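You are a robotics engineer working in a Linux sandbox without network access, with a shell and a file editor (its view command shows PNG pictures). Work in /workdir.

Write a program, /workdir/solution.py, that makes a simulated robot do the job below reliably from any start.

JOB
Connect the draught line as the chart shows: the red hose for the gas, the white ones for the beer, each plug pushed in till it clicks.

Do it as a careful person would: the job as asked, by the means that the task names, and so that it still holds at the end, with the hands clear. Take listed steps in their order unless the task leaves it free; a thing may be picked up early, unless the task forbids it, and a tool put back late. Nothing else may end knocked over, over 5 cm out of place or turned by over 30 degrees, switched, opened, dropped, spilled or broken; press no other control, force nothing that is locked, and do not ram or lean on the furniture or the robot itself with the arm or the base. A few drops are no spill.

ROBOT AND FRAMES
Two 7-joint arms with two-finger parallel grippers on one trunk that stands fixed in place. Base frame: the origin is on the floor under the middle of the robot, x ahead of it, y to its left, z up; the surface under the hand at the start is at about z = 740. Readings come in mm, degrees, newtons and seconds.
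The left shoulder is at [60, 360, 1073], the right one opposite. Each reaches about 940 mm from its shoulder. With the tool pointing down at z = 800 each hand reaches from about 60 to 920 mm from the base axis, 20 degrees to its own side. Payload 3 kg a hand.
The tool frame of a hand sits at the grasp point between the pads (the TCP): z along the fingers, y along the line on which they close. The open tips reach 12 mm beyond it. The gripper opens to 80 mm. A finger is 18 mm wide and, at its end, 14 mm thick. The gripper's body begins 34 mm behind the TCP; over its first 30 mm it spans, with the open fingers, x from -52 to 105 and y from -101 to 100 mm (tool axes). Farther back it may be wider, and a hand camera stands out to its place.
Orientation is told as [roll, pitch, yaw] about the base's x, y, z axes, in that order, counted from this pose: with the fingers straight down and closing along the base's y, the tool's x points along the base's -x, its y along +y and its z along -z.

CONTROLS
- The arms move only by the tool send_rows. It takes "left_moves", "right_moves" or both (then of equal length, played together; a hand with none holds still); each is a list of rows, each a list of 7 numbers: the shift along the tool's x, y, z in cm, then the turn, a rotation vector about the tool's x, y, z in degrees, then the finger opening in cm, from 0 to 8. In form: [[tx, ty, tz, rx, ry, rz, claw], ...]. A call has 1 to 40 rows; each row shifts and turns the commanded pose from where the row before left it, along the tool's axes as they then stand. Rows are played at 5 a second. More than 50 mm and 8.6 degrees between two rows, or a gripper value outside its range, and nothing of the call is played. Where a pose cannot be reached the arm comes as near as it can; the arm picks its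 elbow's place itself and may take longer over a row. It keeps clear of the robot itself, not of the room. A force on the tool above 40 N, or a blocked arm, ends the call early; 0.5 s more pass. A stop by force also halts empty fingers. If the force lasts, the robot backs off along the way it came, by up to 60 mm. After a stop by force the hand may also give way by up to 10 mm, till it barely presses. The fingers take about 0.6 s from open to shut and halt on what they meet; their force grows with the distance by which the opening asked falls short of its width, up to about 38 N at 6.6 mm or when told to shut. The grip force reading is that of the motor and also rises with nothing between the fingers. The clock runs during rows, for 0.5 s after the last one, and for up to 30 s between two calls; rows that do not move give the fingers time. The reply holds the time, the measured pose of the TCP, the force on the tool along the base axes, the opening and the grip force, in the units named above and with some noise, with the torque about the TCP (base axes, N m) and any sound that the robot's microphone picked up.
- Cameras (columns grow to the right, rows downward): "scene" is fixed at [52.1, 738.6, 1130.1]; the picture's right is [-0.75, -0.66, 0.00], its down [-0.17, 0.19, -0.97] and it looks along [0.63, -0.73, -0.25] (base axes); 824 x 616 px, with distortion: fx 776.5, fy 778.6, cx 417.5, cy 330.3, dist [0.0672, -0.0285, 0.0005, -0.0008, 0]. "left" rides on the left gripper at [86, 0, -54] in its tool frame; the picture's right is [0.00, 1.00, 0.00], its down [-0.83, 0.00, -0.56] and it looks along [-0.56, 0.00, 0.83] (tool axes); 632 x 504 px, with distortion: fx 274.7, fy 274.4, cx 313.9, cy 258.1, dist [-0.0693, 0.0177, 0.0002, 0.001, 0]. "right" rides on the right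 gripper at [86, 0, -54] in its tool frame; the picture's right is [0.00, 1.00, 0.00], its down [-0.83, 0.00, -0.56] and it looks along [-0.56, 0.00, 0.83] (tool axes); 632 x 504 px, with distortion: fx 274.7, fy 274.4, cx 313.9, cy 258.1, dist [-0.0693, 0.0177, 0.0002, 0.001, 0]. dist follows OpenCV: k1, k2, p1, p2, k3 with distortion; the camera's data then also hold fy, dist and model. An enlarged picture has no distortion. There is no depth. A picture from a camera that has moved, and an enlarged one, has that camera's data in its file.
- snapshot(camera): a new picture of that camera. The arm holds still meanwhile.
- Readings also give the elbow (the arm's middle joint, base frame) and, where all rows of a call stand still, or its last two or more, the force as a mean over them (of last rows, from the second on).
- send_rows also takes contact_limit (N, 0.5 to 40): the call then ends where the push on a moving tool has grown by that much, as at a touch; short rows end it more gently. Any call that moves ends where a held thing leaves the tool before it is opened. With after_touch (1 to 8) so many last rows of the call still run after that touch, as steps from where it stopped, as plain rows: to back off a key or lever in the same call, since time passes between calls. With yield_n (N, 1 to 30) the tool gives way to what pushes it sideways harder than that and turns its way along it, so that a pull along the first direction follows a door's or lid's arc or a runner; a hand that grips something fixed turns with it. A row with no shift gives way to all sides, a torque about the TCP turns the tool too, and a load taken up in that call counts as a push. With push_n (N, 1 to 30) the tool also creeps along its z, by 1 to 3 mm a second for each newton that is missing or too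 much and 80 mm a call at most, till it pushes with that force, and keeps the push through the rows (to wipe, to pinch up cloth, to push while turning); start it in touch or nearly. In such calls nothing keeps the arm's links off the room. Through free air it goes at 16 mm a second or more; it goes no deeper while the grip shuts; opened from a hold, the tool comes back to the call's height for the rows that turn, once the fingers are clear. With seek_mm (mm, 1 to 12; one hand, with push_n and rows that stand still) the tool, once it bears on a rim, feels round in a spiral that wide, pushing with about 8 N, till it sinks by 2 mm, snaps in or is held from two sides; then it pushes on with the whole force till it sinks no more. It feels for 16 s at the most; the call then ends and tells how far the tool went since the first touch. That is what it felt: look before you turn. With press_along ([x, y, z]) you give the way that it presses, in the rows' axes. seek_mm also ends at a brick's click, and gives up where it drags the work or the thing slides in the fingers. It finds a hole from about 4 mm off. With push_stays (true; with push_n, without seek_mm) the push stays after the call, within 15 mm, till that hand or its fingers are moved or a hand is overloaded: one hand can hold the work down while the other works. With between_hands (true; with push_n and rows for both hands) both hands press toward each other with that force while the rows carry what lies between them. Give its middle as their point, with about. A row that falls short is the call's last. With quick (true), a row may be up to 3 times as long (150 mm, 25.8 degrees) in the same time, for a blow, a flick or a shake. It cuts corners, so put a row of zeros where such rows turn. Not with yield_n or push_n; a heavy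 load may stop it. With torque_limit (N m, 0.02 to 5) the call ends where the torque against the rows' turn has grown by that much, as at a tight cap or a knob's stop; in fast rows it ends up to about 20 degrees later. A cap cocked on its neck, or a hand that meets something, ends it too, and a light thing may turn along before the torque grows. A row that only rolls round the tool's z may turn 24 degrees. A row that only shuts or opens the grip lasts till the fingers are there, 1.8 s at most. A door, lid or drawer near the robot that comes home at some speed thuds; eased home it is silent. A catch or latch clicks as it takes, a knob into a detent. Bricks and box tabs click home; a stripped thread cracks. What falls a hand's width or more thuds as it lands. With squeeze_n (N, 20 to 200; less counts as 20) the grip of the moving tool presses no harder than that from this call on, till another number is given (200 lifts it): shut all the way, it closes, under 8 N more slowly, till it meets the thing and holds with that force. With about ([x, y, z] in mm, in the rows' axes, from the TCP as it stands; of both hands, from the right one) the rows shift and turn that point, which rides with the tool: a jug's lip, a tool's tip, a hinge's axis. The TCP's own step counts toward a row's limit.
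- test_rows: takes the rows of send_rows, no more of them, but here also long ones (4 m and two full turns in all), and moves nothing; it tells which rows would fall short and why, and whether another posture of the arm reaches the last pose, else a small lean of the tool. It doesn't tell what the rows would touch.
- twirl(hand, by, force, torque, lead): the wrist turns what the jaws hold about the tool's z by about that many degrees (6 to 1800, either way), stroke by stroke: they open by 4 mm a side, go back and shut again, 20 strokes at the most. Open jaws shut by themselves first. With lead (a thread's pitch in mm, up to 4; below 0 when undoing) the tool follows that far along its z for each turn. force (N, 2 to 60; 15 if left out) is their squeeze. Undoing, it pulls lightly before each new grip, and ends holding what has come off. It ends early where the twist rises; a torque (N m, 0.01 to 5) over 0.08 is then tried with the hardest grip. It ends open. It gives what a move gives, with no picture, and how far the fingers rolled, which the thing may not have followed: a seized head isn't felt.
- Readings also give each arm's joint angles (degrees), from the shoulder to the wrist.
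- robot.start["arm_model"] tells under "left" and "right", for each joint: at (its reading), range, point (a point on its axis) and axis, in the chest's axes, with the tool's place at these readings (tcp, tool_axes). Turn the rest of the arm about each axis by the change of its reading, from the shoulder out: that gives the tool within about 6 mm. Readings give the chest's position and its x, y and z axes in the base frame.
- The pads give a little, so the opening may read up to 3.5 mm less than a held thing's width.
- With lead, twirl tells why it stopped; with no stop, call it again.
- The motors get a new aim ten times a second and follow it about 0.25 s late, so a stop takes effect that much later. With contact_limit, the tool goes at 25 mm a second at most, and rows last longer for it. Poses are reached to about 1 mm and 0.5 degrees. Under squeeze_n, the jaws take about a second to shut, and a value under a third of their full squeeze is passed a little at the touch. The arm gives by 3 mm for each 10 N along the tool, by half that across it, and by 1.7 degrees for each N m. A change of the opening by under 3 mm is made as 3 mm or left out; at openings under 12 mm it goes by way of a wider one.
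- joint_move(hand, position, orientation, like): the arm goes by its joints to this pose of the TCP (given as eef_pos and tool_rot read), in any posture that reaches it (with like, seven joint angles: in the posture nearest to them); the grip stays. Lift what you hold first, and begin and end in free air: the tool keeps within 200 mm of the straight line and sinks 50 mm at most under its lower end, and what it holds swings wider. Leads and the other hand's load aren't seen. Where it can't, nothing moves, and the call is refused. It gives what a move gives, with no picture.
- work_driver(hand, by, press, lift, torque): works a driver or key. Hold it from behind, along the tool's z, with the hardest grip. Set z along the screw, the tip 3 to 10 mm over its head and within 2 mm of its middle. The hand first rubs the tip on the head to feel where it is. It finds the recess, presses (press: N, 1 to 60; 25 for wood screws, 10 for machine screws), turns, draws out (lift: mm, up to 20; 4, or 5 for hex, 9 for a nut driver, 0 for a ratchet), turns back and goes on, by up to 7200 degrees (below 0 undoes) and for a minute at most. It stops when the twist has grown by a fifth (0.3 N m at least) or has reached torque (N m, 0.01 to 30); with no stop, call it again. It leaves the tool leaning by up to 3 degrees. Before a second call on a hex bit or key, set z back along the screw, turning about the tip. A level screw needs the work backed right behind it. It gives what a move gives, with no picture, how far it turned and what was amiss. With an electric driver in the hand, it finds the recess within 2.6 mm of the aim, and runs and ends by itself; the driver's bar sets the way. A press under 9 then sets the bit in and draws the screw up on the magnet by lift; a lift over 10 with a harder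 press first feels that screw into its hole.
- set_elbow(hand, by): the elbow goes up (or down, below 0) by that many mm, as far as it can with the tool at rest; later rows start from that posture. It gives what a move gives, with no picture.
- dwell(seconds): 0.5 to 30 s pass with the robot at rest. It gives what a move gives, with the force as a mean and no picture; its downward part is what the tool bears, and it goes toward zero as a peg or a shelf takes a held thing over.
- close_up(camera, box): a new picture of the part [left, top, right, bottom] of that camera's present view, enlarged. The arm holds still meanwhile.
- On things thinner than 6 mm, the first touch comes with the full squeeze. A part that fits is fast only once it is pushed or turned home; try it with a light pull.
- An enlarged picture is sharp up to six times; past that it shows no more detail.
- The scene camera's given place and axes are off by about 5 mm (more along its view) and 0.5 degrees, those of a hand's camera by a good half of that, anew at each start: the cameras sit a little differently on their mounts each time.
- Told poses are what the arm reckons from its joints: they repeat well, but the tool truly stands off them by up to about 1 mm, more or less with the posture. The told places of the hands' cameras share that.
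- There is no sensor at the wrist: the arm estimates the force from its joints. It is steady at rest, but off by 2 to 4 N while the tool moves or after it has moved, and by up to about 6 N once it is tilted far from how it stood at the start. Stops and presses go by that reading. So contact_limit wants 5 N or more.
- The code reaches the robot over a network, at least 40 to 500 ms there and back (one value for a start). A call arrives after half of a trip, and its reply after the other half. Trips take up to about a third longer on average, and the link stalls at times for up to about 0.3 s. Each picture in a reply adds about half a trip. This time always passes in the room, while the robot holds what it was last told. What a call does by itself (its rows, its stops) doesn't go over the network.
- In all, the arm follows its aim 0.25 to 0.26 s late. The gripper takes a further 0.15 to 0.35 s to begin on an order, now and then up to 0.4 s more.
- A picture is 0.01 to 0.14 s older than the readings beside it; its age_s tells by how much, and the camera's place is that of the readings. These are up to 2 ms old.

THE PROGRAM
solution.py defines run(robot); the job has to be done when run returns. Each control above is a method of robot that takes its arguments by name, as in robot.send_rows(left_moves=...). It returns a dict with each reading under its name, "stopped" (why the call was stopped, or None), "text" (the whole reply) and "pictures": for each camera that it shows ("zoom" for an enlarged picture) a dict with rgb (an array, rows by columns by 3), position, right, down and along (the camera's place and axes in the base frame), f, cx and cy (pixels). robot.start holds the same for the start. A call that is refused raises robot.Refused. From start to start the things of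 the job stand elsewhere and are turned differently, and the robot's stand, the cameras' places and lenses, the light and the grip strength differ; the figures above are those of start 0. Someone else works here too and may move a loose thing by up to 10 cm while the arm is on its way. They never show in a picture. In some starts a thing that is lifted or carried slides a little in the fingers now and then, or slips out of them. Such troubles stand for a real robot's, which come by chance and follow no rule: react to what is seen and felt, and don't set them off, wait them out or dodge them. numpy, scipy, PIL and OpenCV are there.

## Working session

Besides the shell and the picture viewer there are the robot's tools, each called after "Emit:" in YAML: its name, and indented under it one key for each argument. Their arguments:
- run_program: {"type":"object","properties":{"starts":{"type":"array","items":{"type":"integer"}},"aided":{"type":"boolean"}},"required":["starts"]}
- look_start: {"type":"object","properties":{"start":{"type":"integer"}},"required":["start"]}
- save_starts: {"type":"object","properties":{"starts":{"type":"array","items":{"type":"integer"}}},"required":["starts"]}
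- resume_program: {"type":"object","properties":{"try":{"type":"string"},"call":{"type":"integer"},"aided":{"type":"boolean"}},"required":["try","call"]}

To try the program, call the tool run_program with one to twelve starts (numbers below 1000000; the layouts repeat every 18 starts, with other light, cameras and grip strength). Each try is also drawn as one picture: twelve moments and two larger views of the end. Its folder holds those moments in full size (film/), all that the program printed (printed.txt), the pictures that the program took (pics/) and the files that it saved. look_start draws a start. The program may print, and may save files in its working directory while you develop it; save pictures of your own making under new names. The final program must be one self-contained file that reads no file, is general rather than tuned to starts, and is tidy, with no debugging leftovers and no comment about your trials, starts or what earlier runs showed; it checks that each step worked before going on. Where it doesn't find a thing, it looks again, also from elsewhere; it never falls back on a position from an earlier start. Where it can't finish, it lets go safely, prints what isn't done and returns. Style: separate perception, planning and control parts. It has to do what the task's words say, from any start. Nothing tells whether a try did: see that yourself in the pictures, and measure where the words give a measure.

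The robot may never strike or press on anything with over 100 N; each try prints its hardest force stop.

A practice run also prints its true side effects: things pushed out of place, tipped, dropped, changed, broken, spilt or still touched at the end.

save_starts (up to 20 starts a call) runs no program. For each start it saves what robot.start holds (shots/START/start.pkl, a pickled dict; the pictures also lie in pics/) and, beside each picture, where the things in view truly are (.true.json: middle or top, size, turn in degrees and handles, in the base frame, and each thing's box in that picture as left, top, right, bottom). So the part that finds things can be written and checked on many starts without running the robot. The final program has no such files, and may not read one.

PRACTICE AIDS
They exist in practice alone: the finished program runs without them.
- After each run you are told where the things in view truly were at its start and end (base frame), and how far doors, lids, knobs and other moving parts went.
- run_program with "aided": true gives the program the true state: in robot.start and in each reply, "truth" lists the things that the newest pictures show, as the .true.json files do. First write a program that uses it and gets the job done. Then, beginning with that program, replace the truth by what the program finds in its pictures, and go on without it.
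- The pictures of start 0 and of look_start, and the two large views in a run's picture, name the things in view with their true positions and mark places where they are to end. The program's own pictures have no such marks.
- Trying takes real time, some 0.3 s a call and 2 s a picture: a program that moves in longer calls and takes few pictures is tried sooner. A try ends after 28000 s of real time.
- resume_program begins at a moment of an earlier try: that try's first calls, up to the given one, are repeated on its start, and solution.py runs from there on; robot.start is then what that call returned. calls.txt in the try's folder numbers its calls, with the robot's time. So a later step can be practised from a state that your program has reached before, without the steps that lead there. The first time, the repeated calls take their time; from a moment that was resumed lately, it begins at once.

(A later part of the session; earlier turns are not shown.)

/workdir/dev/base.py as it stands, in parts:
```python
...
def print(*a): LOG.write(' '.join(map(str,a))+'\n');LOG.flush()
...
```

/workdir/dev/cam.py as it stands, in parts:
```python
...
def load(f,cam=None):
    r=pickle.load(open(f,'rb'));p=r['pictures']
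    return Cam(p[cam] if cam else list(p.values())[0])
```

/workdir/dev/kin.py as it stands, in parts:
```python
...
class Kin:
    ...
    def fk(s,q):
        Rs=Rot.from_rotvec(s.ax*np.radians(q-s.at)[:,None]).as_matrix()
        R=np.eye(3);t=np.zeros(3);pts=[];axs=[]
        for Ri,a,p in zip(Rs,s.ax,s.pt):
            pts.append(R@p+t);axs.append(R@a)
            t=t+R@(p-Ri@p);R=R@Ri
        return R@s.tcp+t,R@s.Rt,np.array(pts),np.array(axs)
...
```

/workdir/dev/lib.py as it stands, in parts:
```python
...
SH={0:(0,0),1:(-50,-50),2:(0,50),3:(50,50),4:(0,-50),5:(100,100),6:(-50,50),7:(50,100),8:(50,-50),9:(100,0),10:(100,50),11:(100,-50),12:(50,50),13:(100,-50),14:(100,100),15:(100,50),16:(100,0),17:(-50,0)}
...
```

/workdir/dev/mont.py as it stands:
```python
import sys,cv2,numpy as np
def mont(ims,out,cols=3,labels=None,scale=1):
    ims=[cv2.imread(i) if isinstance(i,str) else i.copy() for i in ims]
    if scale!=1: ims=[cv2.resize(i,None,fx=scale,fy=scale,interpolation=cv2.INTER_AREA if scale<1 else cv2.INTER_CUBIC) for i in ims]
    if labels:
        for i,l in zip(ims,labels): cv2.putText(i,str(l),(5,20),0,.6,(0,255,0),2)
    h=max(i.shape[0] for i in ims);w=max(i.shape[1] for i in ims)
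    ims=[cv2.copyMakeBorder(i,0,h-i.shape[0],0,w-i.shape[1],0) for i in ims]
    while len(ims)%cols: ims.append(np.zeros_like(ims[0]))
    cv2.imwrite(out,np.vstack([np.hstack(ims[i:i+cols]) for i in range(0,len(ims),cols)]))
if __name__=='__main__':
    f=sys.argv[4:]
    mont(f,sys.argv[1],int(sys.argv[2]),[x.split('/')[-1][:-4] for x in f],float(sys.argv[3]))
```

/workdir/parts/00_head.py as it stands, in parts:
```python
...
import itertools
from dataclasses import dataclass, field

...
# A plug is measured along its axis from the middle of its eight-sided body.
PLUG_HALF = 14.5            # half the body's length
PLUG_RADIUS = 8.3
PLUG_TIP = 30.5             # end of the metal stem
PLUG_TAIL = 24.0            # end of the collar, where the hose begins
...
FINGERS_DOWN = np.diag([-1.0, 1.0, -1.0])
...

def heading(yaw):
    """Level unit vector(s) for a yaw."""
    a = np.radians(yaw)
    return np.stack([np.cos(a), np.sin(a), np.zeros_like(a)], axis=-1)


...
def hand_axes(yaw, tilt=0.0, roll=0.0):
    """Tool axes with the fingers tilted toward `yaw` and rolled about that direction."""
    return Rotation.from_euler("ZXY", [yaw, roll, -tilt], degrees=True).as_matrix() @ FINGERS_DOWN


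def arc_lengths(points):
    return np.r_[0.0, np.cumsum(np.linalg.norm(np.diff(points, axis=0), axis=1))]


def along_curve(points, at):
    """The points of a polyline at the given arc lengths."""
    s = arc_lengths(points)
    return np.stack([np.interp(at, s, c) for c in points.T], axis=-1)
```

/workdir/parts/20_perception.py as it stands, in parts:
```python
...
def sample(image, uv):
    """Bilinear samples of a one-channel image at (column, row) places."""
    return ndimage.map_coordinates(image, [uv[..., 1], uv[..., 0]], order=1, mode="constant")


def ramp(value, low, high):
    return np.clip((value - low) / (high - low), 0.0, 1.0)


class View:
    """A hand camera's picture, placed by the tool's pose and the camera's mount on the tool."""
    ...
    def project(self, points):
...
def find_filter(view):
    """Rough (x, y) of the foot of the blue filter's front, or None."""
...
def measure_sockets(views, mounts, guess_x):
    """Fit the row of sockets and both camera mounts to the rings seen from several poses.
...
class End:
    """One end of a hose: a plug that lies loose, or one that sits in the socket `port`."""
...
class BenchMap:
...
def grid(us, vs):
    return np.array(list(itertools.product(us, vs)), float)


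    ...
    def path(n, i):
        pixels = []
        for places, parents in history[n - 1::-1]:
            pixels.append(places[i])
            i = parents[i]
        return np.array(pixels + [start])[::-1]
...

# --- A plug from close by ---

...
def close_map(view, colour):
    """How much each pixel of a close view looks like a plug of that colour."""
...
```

View /workdir/view/m.png

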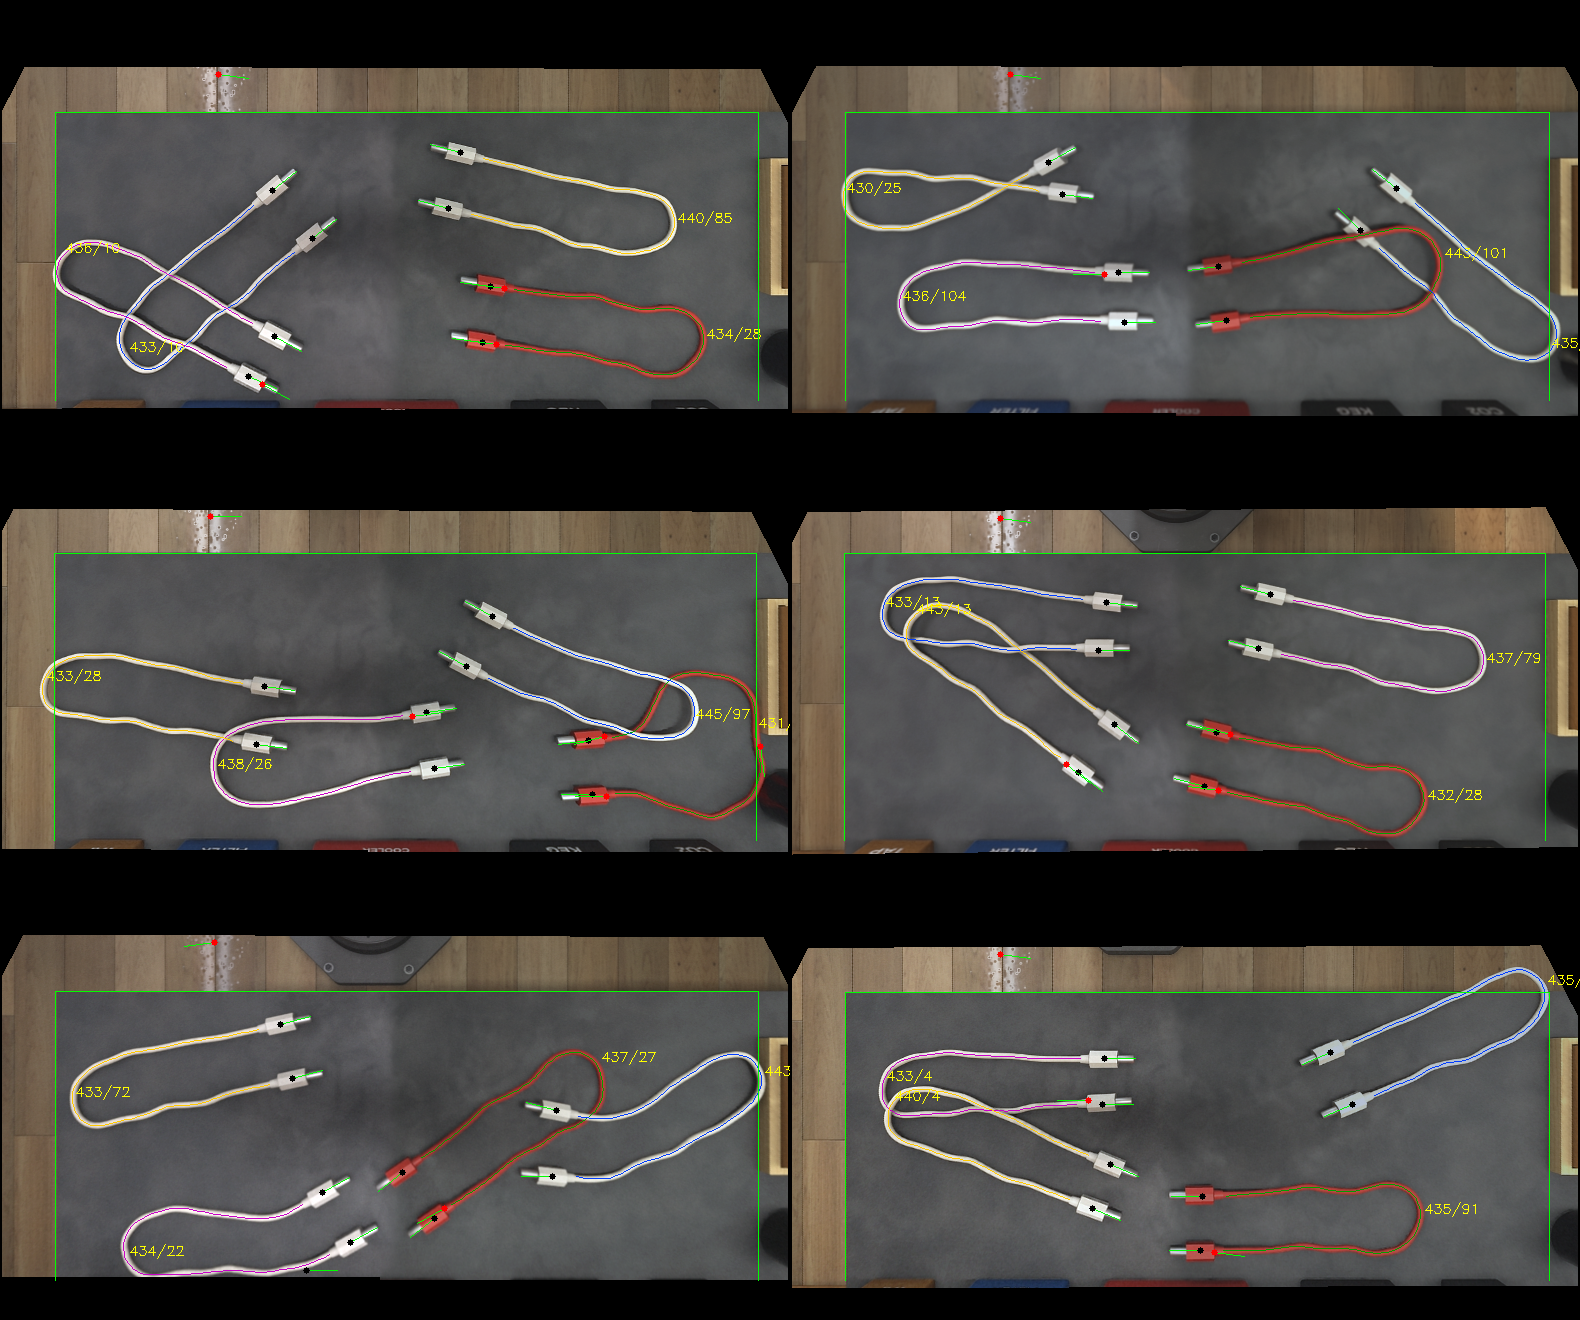

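View /workdir/start0/pics/000_scene.png

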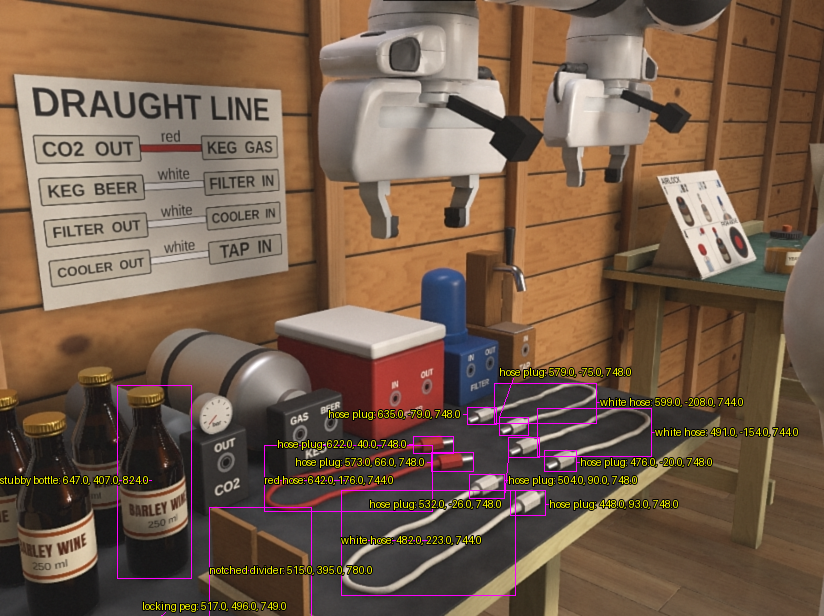

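```bash
cd /workdir && cat > dev/t9.py <<'E'
exec(open('/workdir/dev/lib.py').read())
out=[]
for f in sorted(glob.glob('runs/008*/data.pkl')):
    st=int(f.split('start')[1].split('/')[0]);dx,dy=SH[st];off=np.array([dx,dy,0])
    V=pickle.load(open(f,'rb'))['views']
    M={s:np.array([86,0,-54.6,0,0,0]) for s in('left','right')}
    mk=lambda v:View(v['pic'],v['p'],v['R'],M[v['side']])
    g=find_filter(mk(V[0]))
    S,M=measure_sockets({s:[mk(v) for v in V if v['tag']=='cal' and v['side']==s] for s in M},M,g[0])
    tr=[t for v in V if v['tag']=='survey' for t in v['truth'] if t['name']=='hose plug']
    PV=[v for v in V if v['tag']=='plug']
    out.append(dict(st=st,M=M,S=S,PV=PV,tr=tr))
pickle.dump(out,open('dev/plugviews.pkl','wb'))
print(tr)
E
python3 dev/t9.py
cat > dev/t10.py <<'E'
exec(open('/workdir/dev/lib.py').read())
D=pickle.load(open('dev/plugviews.pkl','rb'));ims=[]
for d in D[:4]:
    PV=[View(v['pic'],v['p'],v['R'],d['M'][v['side']]) for v in d['PV']]
    for k,v in enumerate(PV):
        t=d['tr'][0 if k<2 else 6]
        ims.append((v,t))
o=[]
for v,t in ims:
    im=v.rgb[:,:,::-1].copy()
    u=v.project(np.array(t['centre'],float)).astype(int)
    im=cv2.copyMakeBorder(im,200,200,200,200,0)[u[1]+200-140:u[1]+200+140,u[0]+200-140:u[0]+200+140]
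    o.append(im)
mont(o,'view/m.png',4,scale=1.3)
E
python3 dev/t10.py
```

```text
[{'name': 'hose plug', 'centre': [653.0, 124.0, 748.0], 'size': [17.0, 17.0, 53.0], 'yaw': 4.0, 'tilt': 90, 'foot_top_z': [740.0, 757.0]}, {'name': 'hose plug', 'centre': [709.0, 125.0, 748.0], 'size': [17.0, 17.0, 53.0], 'yaw': 4.0, 'tilt': 90, 'foot_top_z': [740.0, 757.0]}, {'name': 'hose plug', 'centre': [513.0, 252.0, 748.0], 'size': [17.0, 17.0, 53.0], 'yaw': 27.0, 'tilt': 90, 'foot_top_z': [740.0, 757.0]}, {'name': 'hose plug', 'centre': [565.0, 273.0, 748.0], 'size': [17.0, 17.0, 53.0], 'yaw': 27.0, 'tilt': 90, 'foot_top_z': [740.0, 757.0]}, {'name': 'hose plug', 'centre': [624.0, 42.0, 749.0], 'size': [17.0, 17.0, 53.0], 'yaw': -157.0, 'tilt': 89, 'foot_top_z': [740.0, 758.0]}, {'name': 'hose plug', 'centre': [667.0, 25.0, 748.0], 'size': [17.0, 17.0, 53.0], 'yaw': 158.0, 'tilt': 90, 'foot_top_z': [740.0, 757.0]}, {'name': 'hose plug', 'centre': [518.0, 37.0, 748.0], 'size': [17.0, 17.0, 53.0], 'yaw': 7.0, 'tilt': 90, 'foot_top_z': [740.0, 757.0]}, {'name': 'hose plug', 'centre': [561.0, 35.0, 748.0], 'size': [17.0, 17.0, 53.0], 'yaw': 12.0, 'tilt': 90, 'foot_top_z': [740.0, 757.0]}]
```

View /workdir/view/m.png

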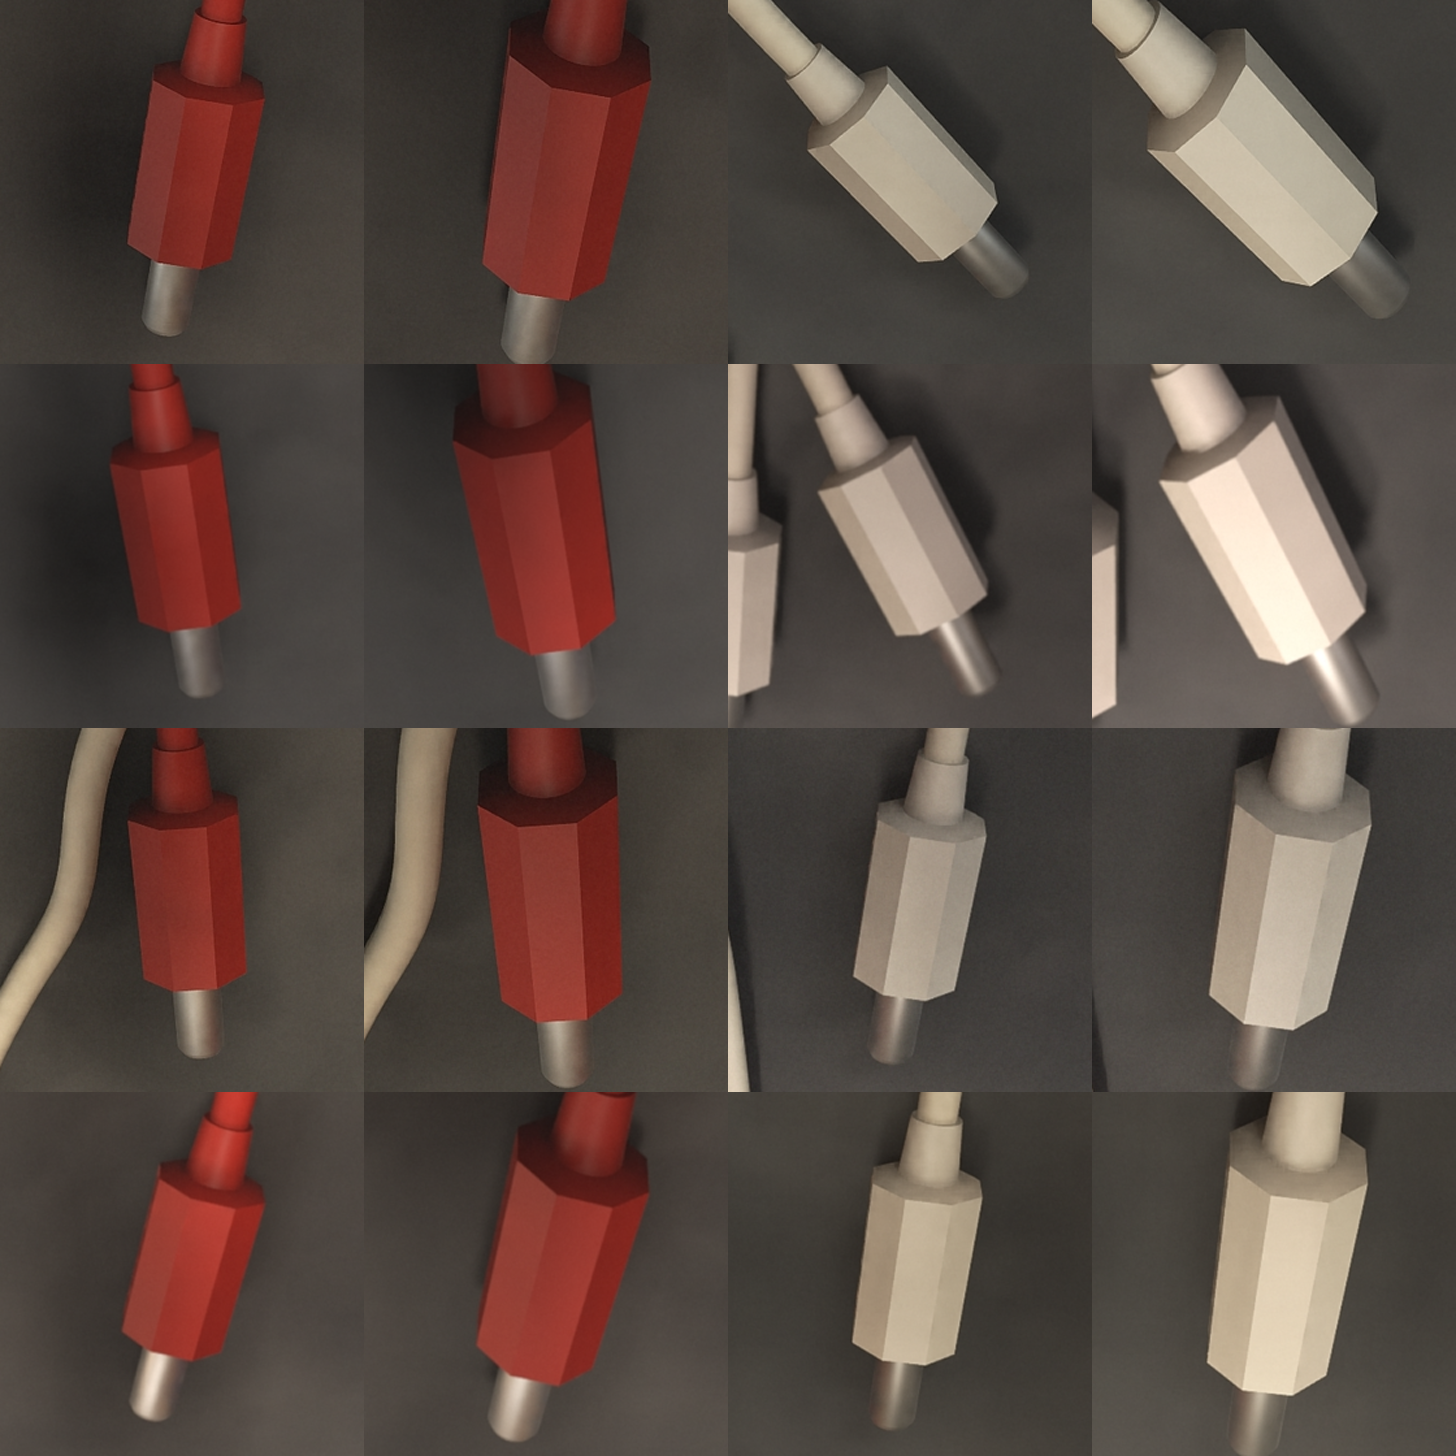

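```bash
cd /workdir && cat > dev/t11.py <<'E'
exec(open('/workdir/dev/lib.py').read())
D=pickle.load(open('dev/plugviews.pkl','rb'));o=[]
def outline(view,centre,axis,half,rad,roll=22.5):
    side = np.cross(Z, axis); side /= np.linalg.norm(side)
    a = np.radians(np.arange(8)[:, None]*45+roll)
    rim = rad * (np.cos(a) * side + np.sin(a) * np.cross(axis, side))
    corners = view.project(np.r_[centre + rim + half * axis, centre + rim - half * axis])
    hull = corners[cv2.convexHull(np.float32(corners), returnPoints=False)[:, 0]]
    hull = np.r_[hull, hull[:1]]
    ring = along_curve(hull, np.linspace(0, arc_lengths(hull)[-1], 120, endpoint=False))
    tangent = np.roll(ring, -1, axis=0) - np.roll(ring, 1, axis=0)
    normals = tangent[:, ::-1] * [1, -1] / np.linalg.norm(tangent, axis=1, keepdims=True)
    return ring, normals, view.focal[0] / ((centre - view.position) @ view.axes[2])
for d in D:
    PV=[View(v['pic'],v['p'],v['R'],d['M'][v['side']]) for v in d['PV']]
    for k,col in((0,'red'),(2,'white')):
        t=d['tr'][0 if k==0 else 6];c0=np.array(t['centre'],float);yaw=t['yaw']+90
        if (k==0)!=(np.sin(np.radians(yaw))<0): yaw+=180
        views=PV[k:k+2];maps=[close_map(v,col) for v in views]
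        F=np.array([heading(yaw),heading(yaw+90),Z])
        def cost(p,W):
            s=0
            for v,m in zip(views,maps):
                r,n,sc=outline(v,c0+p[:3]@F,heading(yaw+p[3]),p[4],p[5],p[6]);st=np.multiply.outer(W,sc*n)
                s+=(sample(m,r-st)-sample(m,r+st)).mean()
            return -s/2
        p=np.array([-4,0,0,0,15,9,22.5])
        for W,s in(((1,2,3),2),((.4,.9),.6),((.3,.6),.4)):
            p=optimize.minimize(cost,p,args=(W,),method='Nelder-Mead',options=dict(initial_simplex=np.r_[[p],p+s*np.diag([1,1,.5,3,1,.4,4])],xatol=.03,fatol=1e-4,maxiter=2000)).x
        print(d['st'],col,t['tilt'],c0[2],p,round(cost(p,(1,)),2))
        for v,m in zip(views,maps):
            im=np.hstack([v.rgb[:,:,::-1]])[:].copy();r,_,_=outline(v,c0+p[:3]@F,heading(yaw+p[3]),p[4],p[5],p[6])
            cv2.polylines(im,[np.int32(r.round())],True,(0,255,0));u=v.project(c0).astype(int)
            o.append(cv2.copyMakeBorder(im,200,200,200,200,0)[u[1]+60:u[1]+340,u[0]+60:u[0]+340])
mont(o[:12],'view/m.png',4,scale=1)
E
python3 dev/t11.py
```

```text
10 red 90 748.0 [-4.1  1.3  2.2 -3.6 13.1  8.9 21.9] -0.86
10 white 87 749.0 [-1.2  3.7  0.9 11.8  6.2  8.9 22.9] -0.57
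11 red 90 748.0 [-1.5 -0.6 -3.3 -5.7 13.6  9.2 23.2] -0.87
11 white 99 751.0 [-0.1  3.7  3.5  7.6  6.3  8.8 36.8] -0.63
14 red 90 748.0 [ -3.1   2.1   2.5 -11.   12.1   8.9  24. ] -0.84
14 white 90 748.0 [-1.4  1.   1.4 -4.4 12.3  9.  27.6] -0.78
17 red 90 748.0 [-2.5  0.9 -0.3 -3.1 13.2  9.1 22.7] -0.88
17 white 90 748.0 [-1.7  0.7  1.9 -6.9 12.2  9.  26.5] -0.8
6 red 90 748.0 [-3.6  1.4  2.3 -3.4 13.1  8.7 24.8] -0.76
6 white 90 748.0 [-0.5  0.3  1.6 -3.6 11.3  8.9 20.3] -0.78
7 red 90 748.0 [-4.3  1.2  3.4 -3.3 13.1  8.9 21.9] -0.88
7 white 90 748.0 [-2.4  0.1  2.3 -6.9 12.1  9.  23.3] -0.78
```

View /workdir/view/m.png

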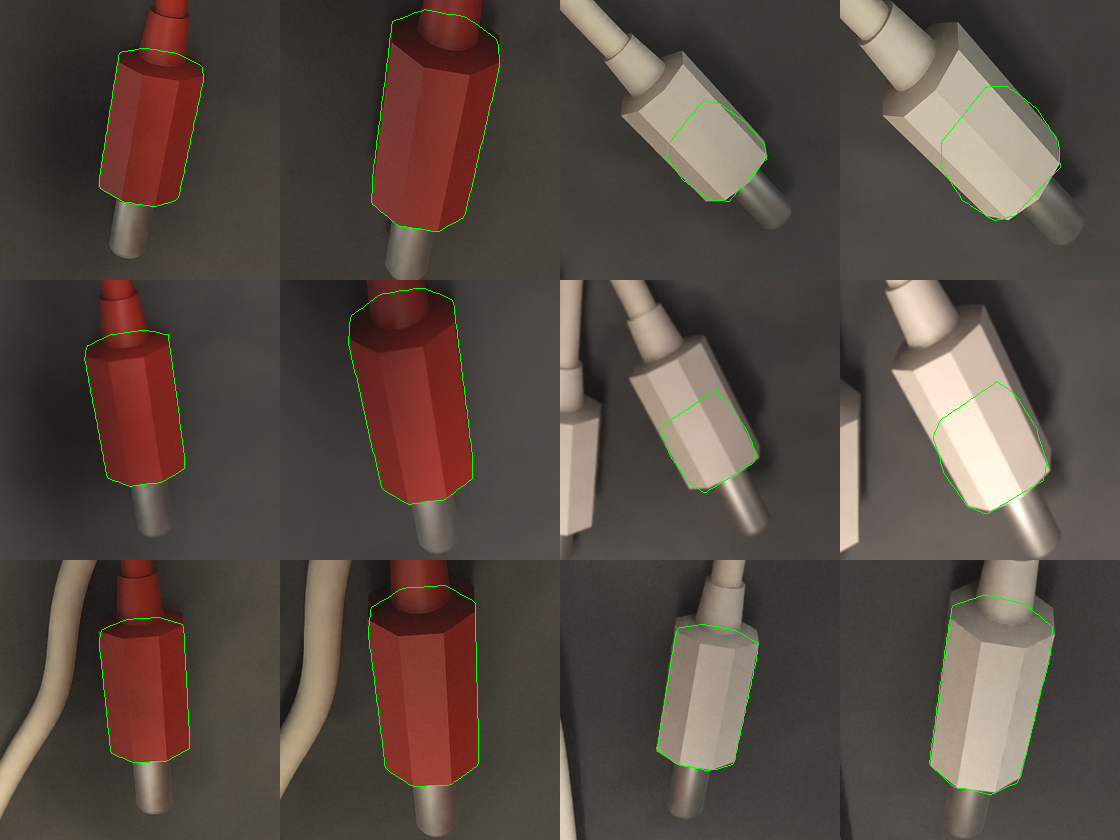

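```bash
cd /workdir && python3 - <<'E'
import pickle,numpy as np
np.set_printoptions(precision=2,suppress=True,linewidth=200)
s=pickle.load(open('shots/0/start.pkl','rb'))
print([k for k in s])
import sys;sys.path.insert(0,'dev')
from kin import Kin
for side in('left','right'):
    m=s['arm_model'][side];print(side,m['range'],m['at'])
    k=Kin(m,np.zeros(3));p,R,pts,ax=k.fk(np.zeros(7));print(p,R);print(np.c_[pts,ax])
for i in range(18):
    s=pickle.load(open(f'shots/{i}/start.pkl','rb'));print(s['chest position'],end='')
E
grep -h "jump\|REF" runs/007_start*/log.txt | cut -c1-220 | head -20
```

```text
['stopped', 'text', 't', 'left_eef_pos', 'left_tool_rot', 'left_force', 'left_ft_torque', 'left_grip_width', 'left_finger_force', 'left_joint angles', 'left_elbow', 'right_eef_pos', 'right_tool_rot', 'right_force', 'right_ft_torque', 'right_grip_width', 'right_finger_force', 'right_joint angles', 'right_elbow', 'chest position', 'chest axes', 'pictures', 'arm_model']
left [[-164.0, 164.0], [-99.0, 99.0], [-164.0, 164.0], [6.0, 174.0], [-164.0, 164.0], [-33.0, 179.0], [-209.0, 119.0]] [7.86, -19.36, 8.17, 141.17, 3.19, 58.03, 13.89]
[-28.   360.08 907.  ] [[ 1.  0. -0.]
 [-0.  1.  0.]
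 [ 0. -0.  1.]]
[[ 60.   360.     0.     0.     0.    -1.  ]
 [ 60.   360.     0.     0.     1.     0.  ]
 [ 59.97 359.97 315.98  -0.     0.    -1.  ]
 [142.54 360.04 315.98   0.     1.    -0.  ]
 [ 60.   360.02 699.97   0.    -0.    -1.  ]
 [ 60.   360.02 699.97   0.     1.    -0.  ]
 [-27.93 360.06 807.     0.    -0.    -1.  ]]
right [[-164.0, 164.0], [-99.0, 99.0], [-164.0, 164.0], [6.0, 174.0], [-164.0, 164.0], [-33.0, 179.0], [-209.0, 119.0]] [19.42, -7.17, 5.7, 126.02, 0.78, 61.05, 24.61]
[ -27.95 -359.99  907.06] [[ 1. -0.  0.]
 [ 0.  1.  0.]
 [-0.  0.  1.]]
[[  60.   -360.      0.      0.      0.      1.  ]
 [  60.   -360.      0.     -0.      1.      0.  ]
 [  60.   -359.98  315.97    0.      0.      1.  ]
 [ 142.51 -359.99  316.02   -0.      1.     -0.  ]
 [  60.05 -359.97  700.06    0.      0.      1.  ]
 [  60.05 -359.97  700.06   -0.      1.     -0.  ]
 [ -27.98 -359.99  807.06    0.      0.      1.  ]]
[-0.0, 0.2, 1073.0][-0.3, -0.1, 1073.0][0.0, 0.0, 1072.9][-0.2, -0.0, 1073.0][-0.1, 0.1, 1073.1][0.1, -0.0, 1073.1][-0.0, 0.0, 1073.1][-0.1, -0.1, 1073.0][-0.1, -0.0, 1073.0][-0.0, 0.1, 1073.1][-0.0, -0.0, 1073.1][0.0, 0.0, 1073.0][0.0, 0.0, 1072.9][-0.0, -0.2, 1073.1][-0.0, -0.1, 1073.1][0.0, 0.0, 1073.1][0.1, -0.0, 1072.9][-0.2, 0.1, 1073.1]grep: runs/007_start*/log.txt: No such file or directory
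```

```bash
cd /workdir && python3 - <<'E'
import re
p='parts/00_head.py';s=open(p).read()
s=s.replace('PLUG_HALF = 14.5 ','PLUG_HALF = 13.0 ').replace('PLUG_TIP = 30.5 ','PLUG_TIP = 29.0 ')
s=s.replace('from dataclasses import dataclass, field','from dataclasses import dataclass, replace')
s=s.replace('''    """Tool axes with the fingers tilted toward `yaw` and rolled about that direction."""
    return Rotation.from_euler("ZXY", [yaw, roll, -tilt], degrees=True).as_matrix() @ FINGERS_DOWN
''','''    """Tool axes with the fingers tilted toward `yaw` and rolled about that direction."""
    angles = np.stack(np.broadcast_arrays(yaw, roll, np.negative(tilt)), axis=-1)
    turn = Rotation.from_euler("ZXY", angles.reshape(-1, 3), degrees=True).as_matrix()
    return turn.reshape(angles.shape + (3,)) @ FINGERS_DOWN
''')
s=s.replace('''def heading(yaw):''','''def ramp(value, low, high):
    return np.clip((value - low) / (high - low), 0.0, 1.0)


def heading(yaw):''')
open(p,'w').write(s)
p='parts/20_perception.py';s=open(p).read()
s=s.replace('''def ramp(value, low, high):
    return np.clip((value - low) / (high - low), 0.0, 1.0)


''','')
s=s[:s.index('# --- A plug from close by ---')]+'''# --- From close by ---

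def close_map(view, colour):
    """How much each pixel of a close view looks like a plug or hose of that colour."""
    image = cv2.GaussianBlur(view.rgb, (0, 0), 1.0).astype(np.float32)
    if colour == "red":
        return ramp(image[..., 0] / (image[..., 1:].max(axis=2) + 6), 1.3, 1.9)
    darkest = image.min(axis=2)
    mat, bright = np.percentile(darkest, [35, 97])
    span = np.clip(bright - mat, 0.7 * mat, 2.0 * mat)
    return ramp(darkest, mat + 0.15 * span, mat + 0.5 * span)


def still_there(view, colour, points):
    """Whether something of that colour lies along the points, give or take a few mm."""
    shifts = np.c_[grid((-3, 0, 3), (-3, 0, 3)), np.zeros(9)]
    return sample(close_map(view, colour), view.project(points + shifts[:, None])).mean(axis=1).max() > 0.7


def plug_outline(view, centre, yaw):
    """Points on the outline of a lying plug's body in a view, and steps of 1 mm outward from them.

    The rear end is left out: it is in its own shade.
    """
    corner = np.radians(22.5 + 45.0 * np.arange(8))[:, None]
    rim = PLUG_RADIUS / np.cos(np.pi / 8) * (np.cos(corner) * heading(yaw + 90) + np.sin(corner) * Z)
    corners = view.project(centre + np.r_[rim + PLUG_HALF * heading(yaw), rim - PLUG_HALF * heading(yaw)])
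    first = cv2.convexHull(np.float32(corners), returnPoints=False)[:, 0]
    second = np.roll(first, -1)
    lit = (first < 8) | (second < 8)
    start, edge = corners[first[lit]], corners[second[lit]] - corners[first[lit]]
    length = np.linalg.norm(edge, axis=1)
    at = np.linspace(0, length.sum(), 90, endpoint=False)
    k = np.searchsorted(np.cumsum(length), at, side="right")
    direction = edge[k] / length[k, None]
    points = start[k] + (at - np.cumsum(length)[k] + length[k])[:, None] * direction
    return points, direction[:, ::-1] * [1, -1] * view.focal[0] / ((centre - view.position) @ view.axes[2])


def fit_plug(views, colour, guess, search):
    """Fit a plug's outline to close views, from a guess that is within `search` mm.

    Returns the plug and the weakest contrast (0 to 1) along its outline in a view.
    """
    maps = [close_map(view, colour) for view in views]
    frame = np.array([heading(guess.yaw), heading(guess.yaw + 90), Z * (len(views) > 1)])

    def contrasts(p, widths):
        out = []
        for view, image in zip(views, maps):
            points, outward = plug_outline(view, guess.centre + p[:3] @ frame, guess.yaw + p[3])
            steps = np.multiply.outer(widths, outward)
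            out.append((sample(image, points - steps) * (1 - 0.8 * sample(image, points + steps))).mean())
        return np.array(out)

    def cost(p, widths):
        return 0.001 * p[2] ** 2 - contrasts(p, widths).mean()

    offsets = np.arange(-search, search + 0.1, 2.0)
    p = min((np.array([u, v, 0.0, 0.0]) for u in offsets for v in offsets), key=lambda p: cost(p, (1.5, 3.0)))
    for widths, size in (((1.0, 2.0, 3.0), 2.0), ((0.4, 0.9), 0.6)):
        simplex = np.r_[[p], p + size * np.diag([1, 1, 0.5, 3])]
        p = optimize.minimize(cost, p, args=(widths,), method="Nelder-Mead",
                              options=dict(initial_simplex=simplex, xatol=0.05, fatol=1e-4)).x
    return End(guess.centre + p[:3] @ frame, guess.yaw + p[3]), contrasts(p, (1.0, 2.0)).min()
'''
open(p,'w').write(s)
E
cat > dev/t11.py <<'E'
exec(open('/workdir/dev/lib.py').read())
D=pickle.load(open('dev/plugviews.pkl','rb'));o=[]
Y0={10:(-97,127),11:(-82,120),14:(-82,82),17:(-105,82),6:(-52,105),7:(-90,90)}
for d in D:
    PV=[View(v['pic'],v['p'],v['R'],d['M'][v['side']]) for v in d['PV']]
    for k,col in((0,'red'),(2,'white')):
        t=d['tr'][0 if k==0 else 6];c0=np.array(t['centre'],float);yaw=Y0[d['st']][k//2]
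        t0=time.time()
        g=End(np.r_[c0[:2]+[3,-3],748.3],yaw)
        a,qa=fit_plug(PV[k:k+1],col,g,6);a2,q2=fit_plug(PV[k+1:k+2],col,a,4);b,qb=fit_plug(PV[k:k+2],col,a,0)
        F=np.array([heading(a.yaw),heading(a.yaw+90),Z])
        print(d['st'],col,t['tilt'],F@(a.centre-c0),F@(a2.centre-c0),F@(b.centre-c0),np.array([a.yaw,a2.yaw,b.yaw]),np.array([qa,q2,qb])*100,round(time.time()-t0,1))
E
python3 dev/t11.py
```

```text
10 red 90 [-3.1  1.1  0.3] [-2.7  1.4  0.3] [-3.3  1.2  0.7] [-99.5 -99.5 -99.6] [99.7 99.2 98.8] 0.3
10 white 87 [-2.3  0.7 -0.7] [-2.1  0.1 -0.7] [-2.7  0.8  0.1] [130.9 131.7 131.3] [92.3 83.1 82.2] 0.3
11 red 90 [-2.7 -0.5  0.3] [-3.5 -0.4  0.3] [-1.8 -0.7 -1.8] [-81.8 -81.8 -81.7] [100. 100. 100.] 0.3
11 white 99 [-0.1 -1.2 -2.7] [ 1.2 -1.8 -2.7] [ 0.2 -1.  -2.1] [114.9 115.3 114.5] [94.6 94.8 78.5] 0.3
14 red 90 [-3.3  1.3  0.3] [-2.7  1.3  0.3] [-3.8  1.4  1.4] [-86.3 -86.2 -86.4] [100. 100. 100.] 0.3
14 white 90 [-1.5  0.9  0.3] [-1.2  1.1  0.3] [-0.8  1.1 -0.8] [81.  80.8 80.8] [93.6 92.8 92.2] 0.3
17 red 90 [-2.6  0.7  0.3] [-2.8  0.7  0.3] [-2.4  0.8 -0.1] [-104.1 -104.3 -104.2] [100.   99.7  99.7] 0.2
17 white 90 [-1.4  0.3  0.3] [-1.2  0.7  0.3] [-1.2  0.6 -0.1] [83.4 83.  83.1] [95.4 92.9 92.4] 0.4
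6 red 90 [-2.5  0.7  0.3] [-2.7  0.3  0.3] [-2.5  0.5  0. ] [-55.4 -55.7 -55.7] [100.   82.8  75.9] 0.3
6 white 90 [-1.3  0.3  0.3] [-1.5 -0.1  0.3] [-0.7 -0.1 -1.2] [102.2 102.3 102.4] [94.9 91.2 91.2] 0.3
7 red 90 [-2.5  1.   0.3] [-1.8  0.9  0.3] [-3.4  1.   1.9] [-89.3 -89.2 -89.3] [100.  100.   99.9] 0.3
7 white 90 [-2.1 -0.4  0.3] [-1.4 -0.2  0.3] [-3.1 -0.3  2.1] [90.1 90.1 90.1] [95.5 95.6 95.4] 0.3
```

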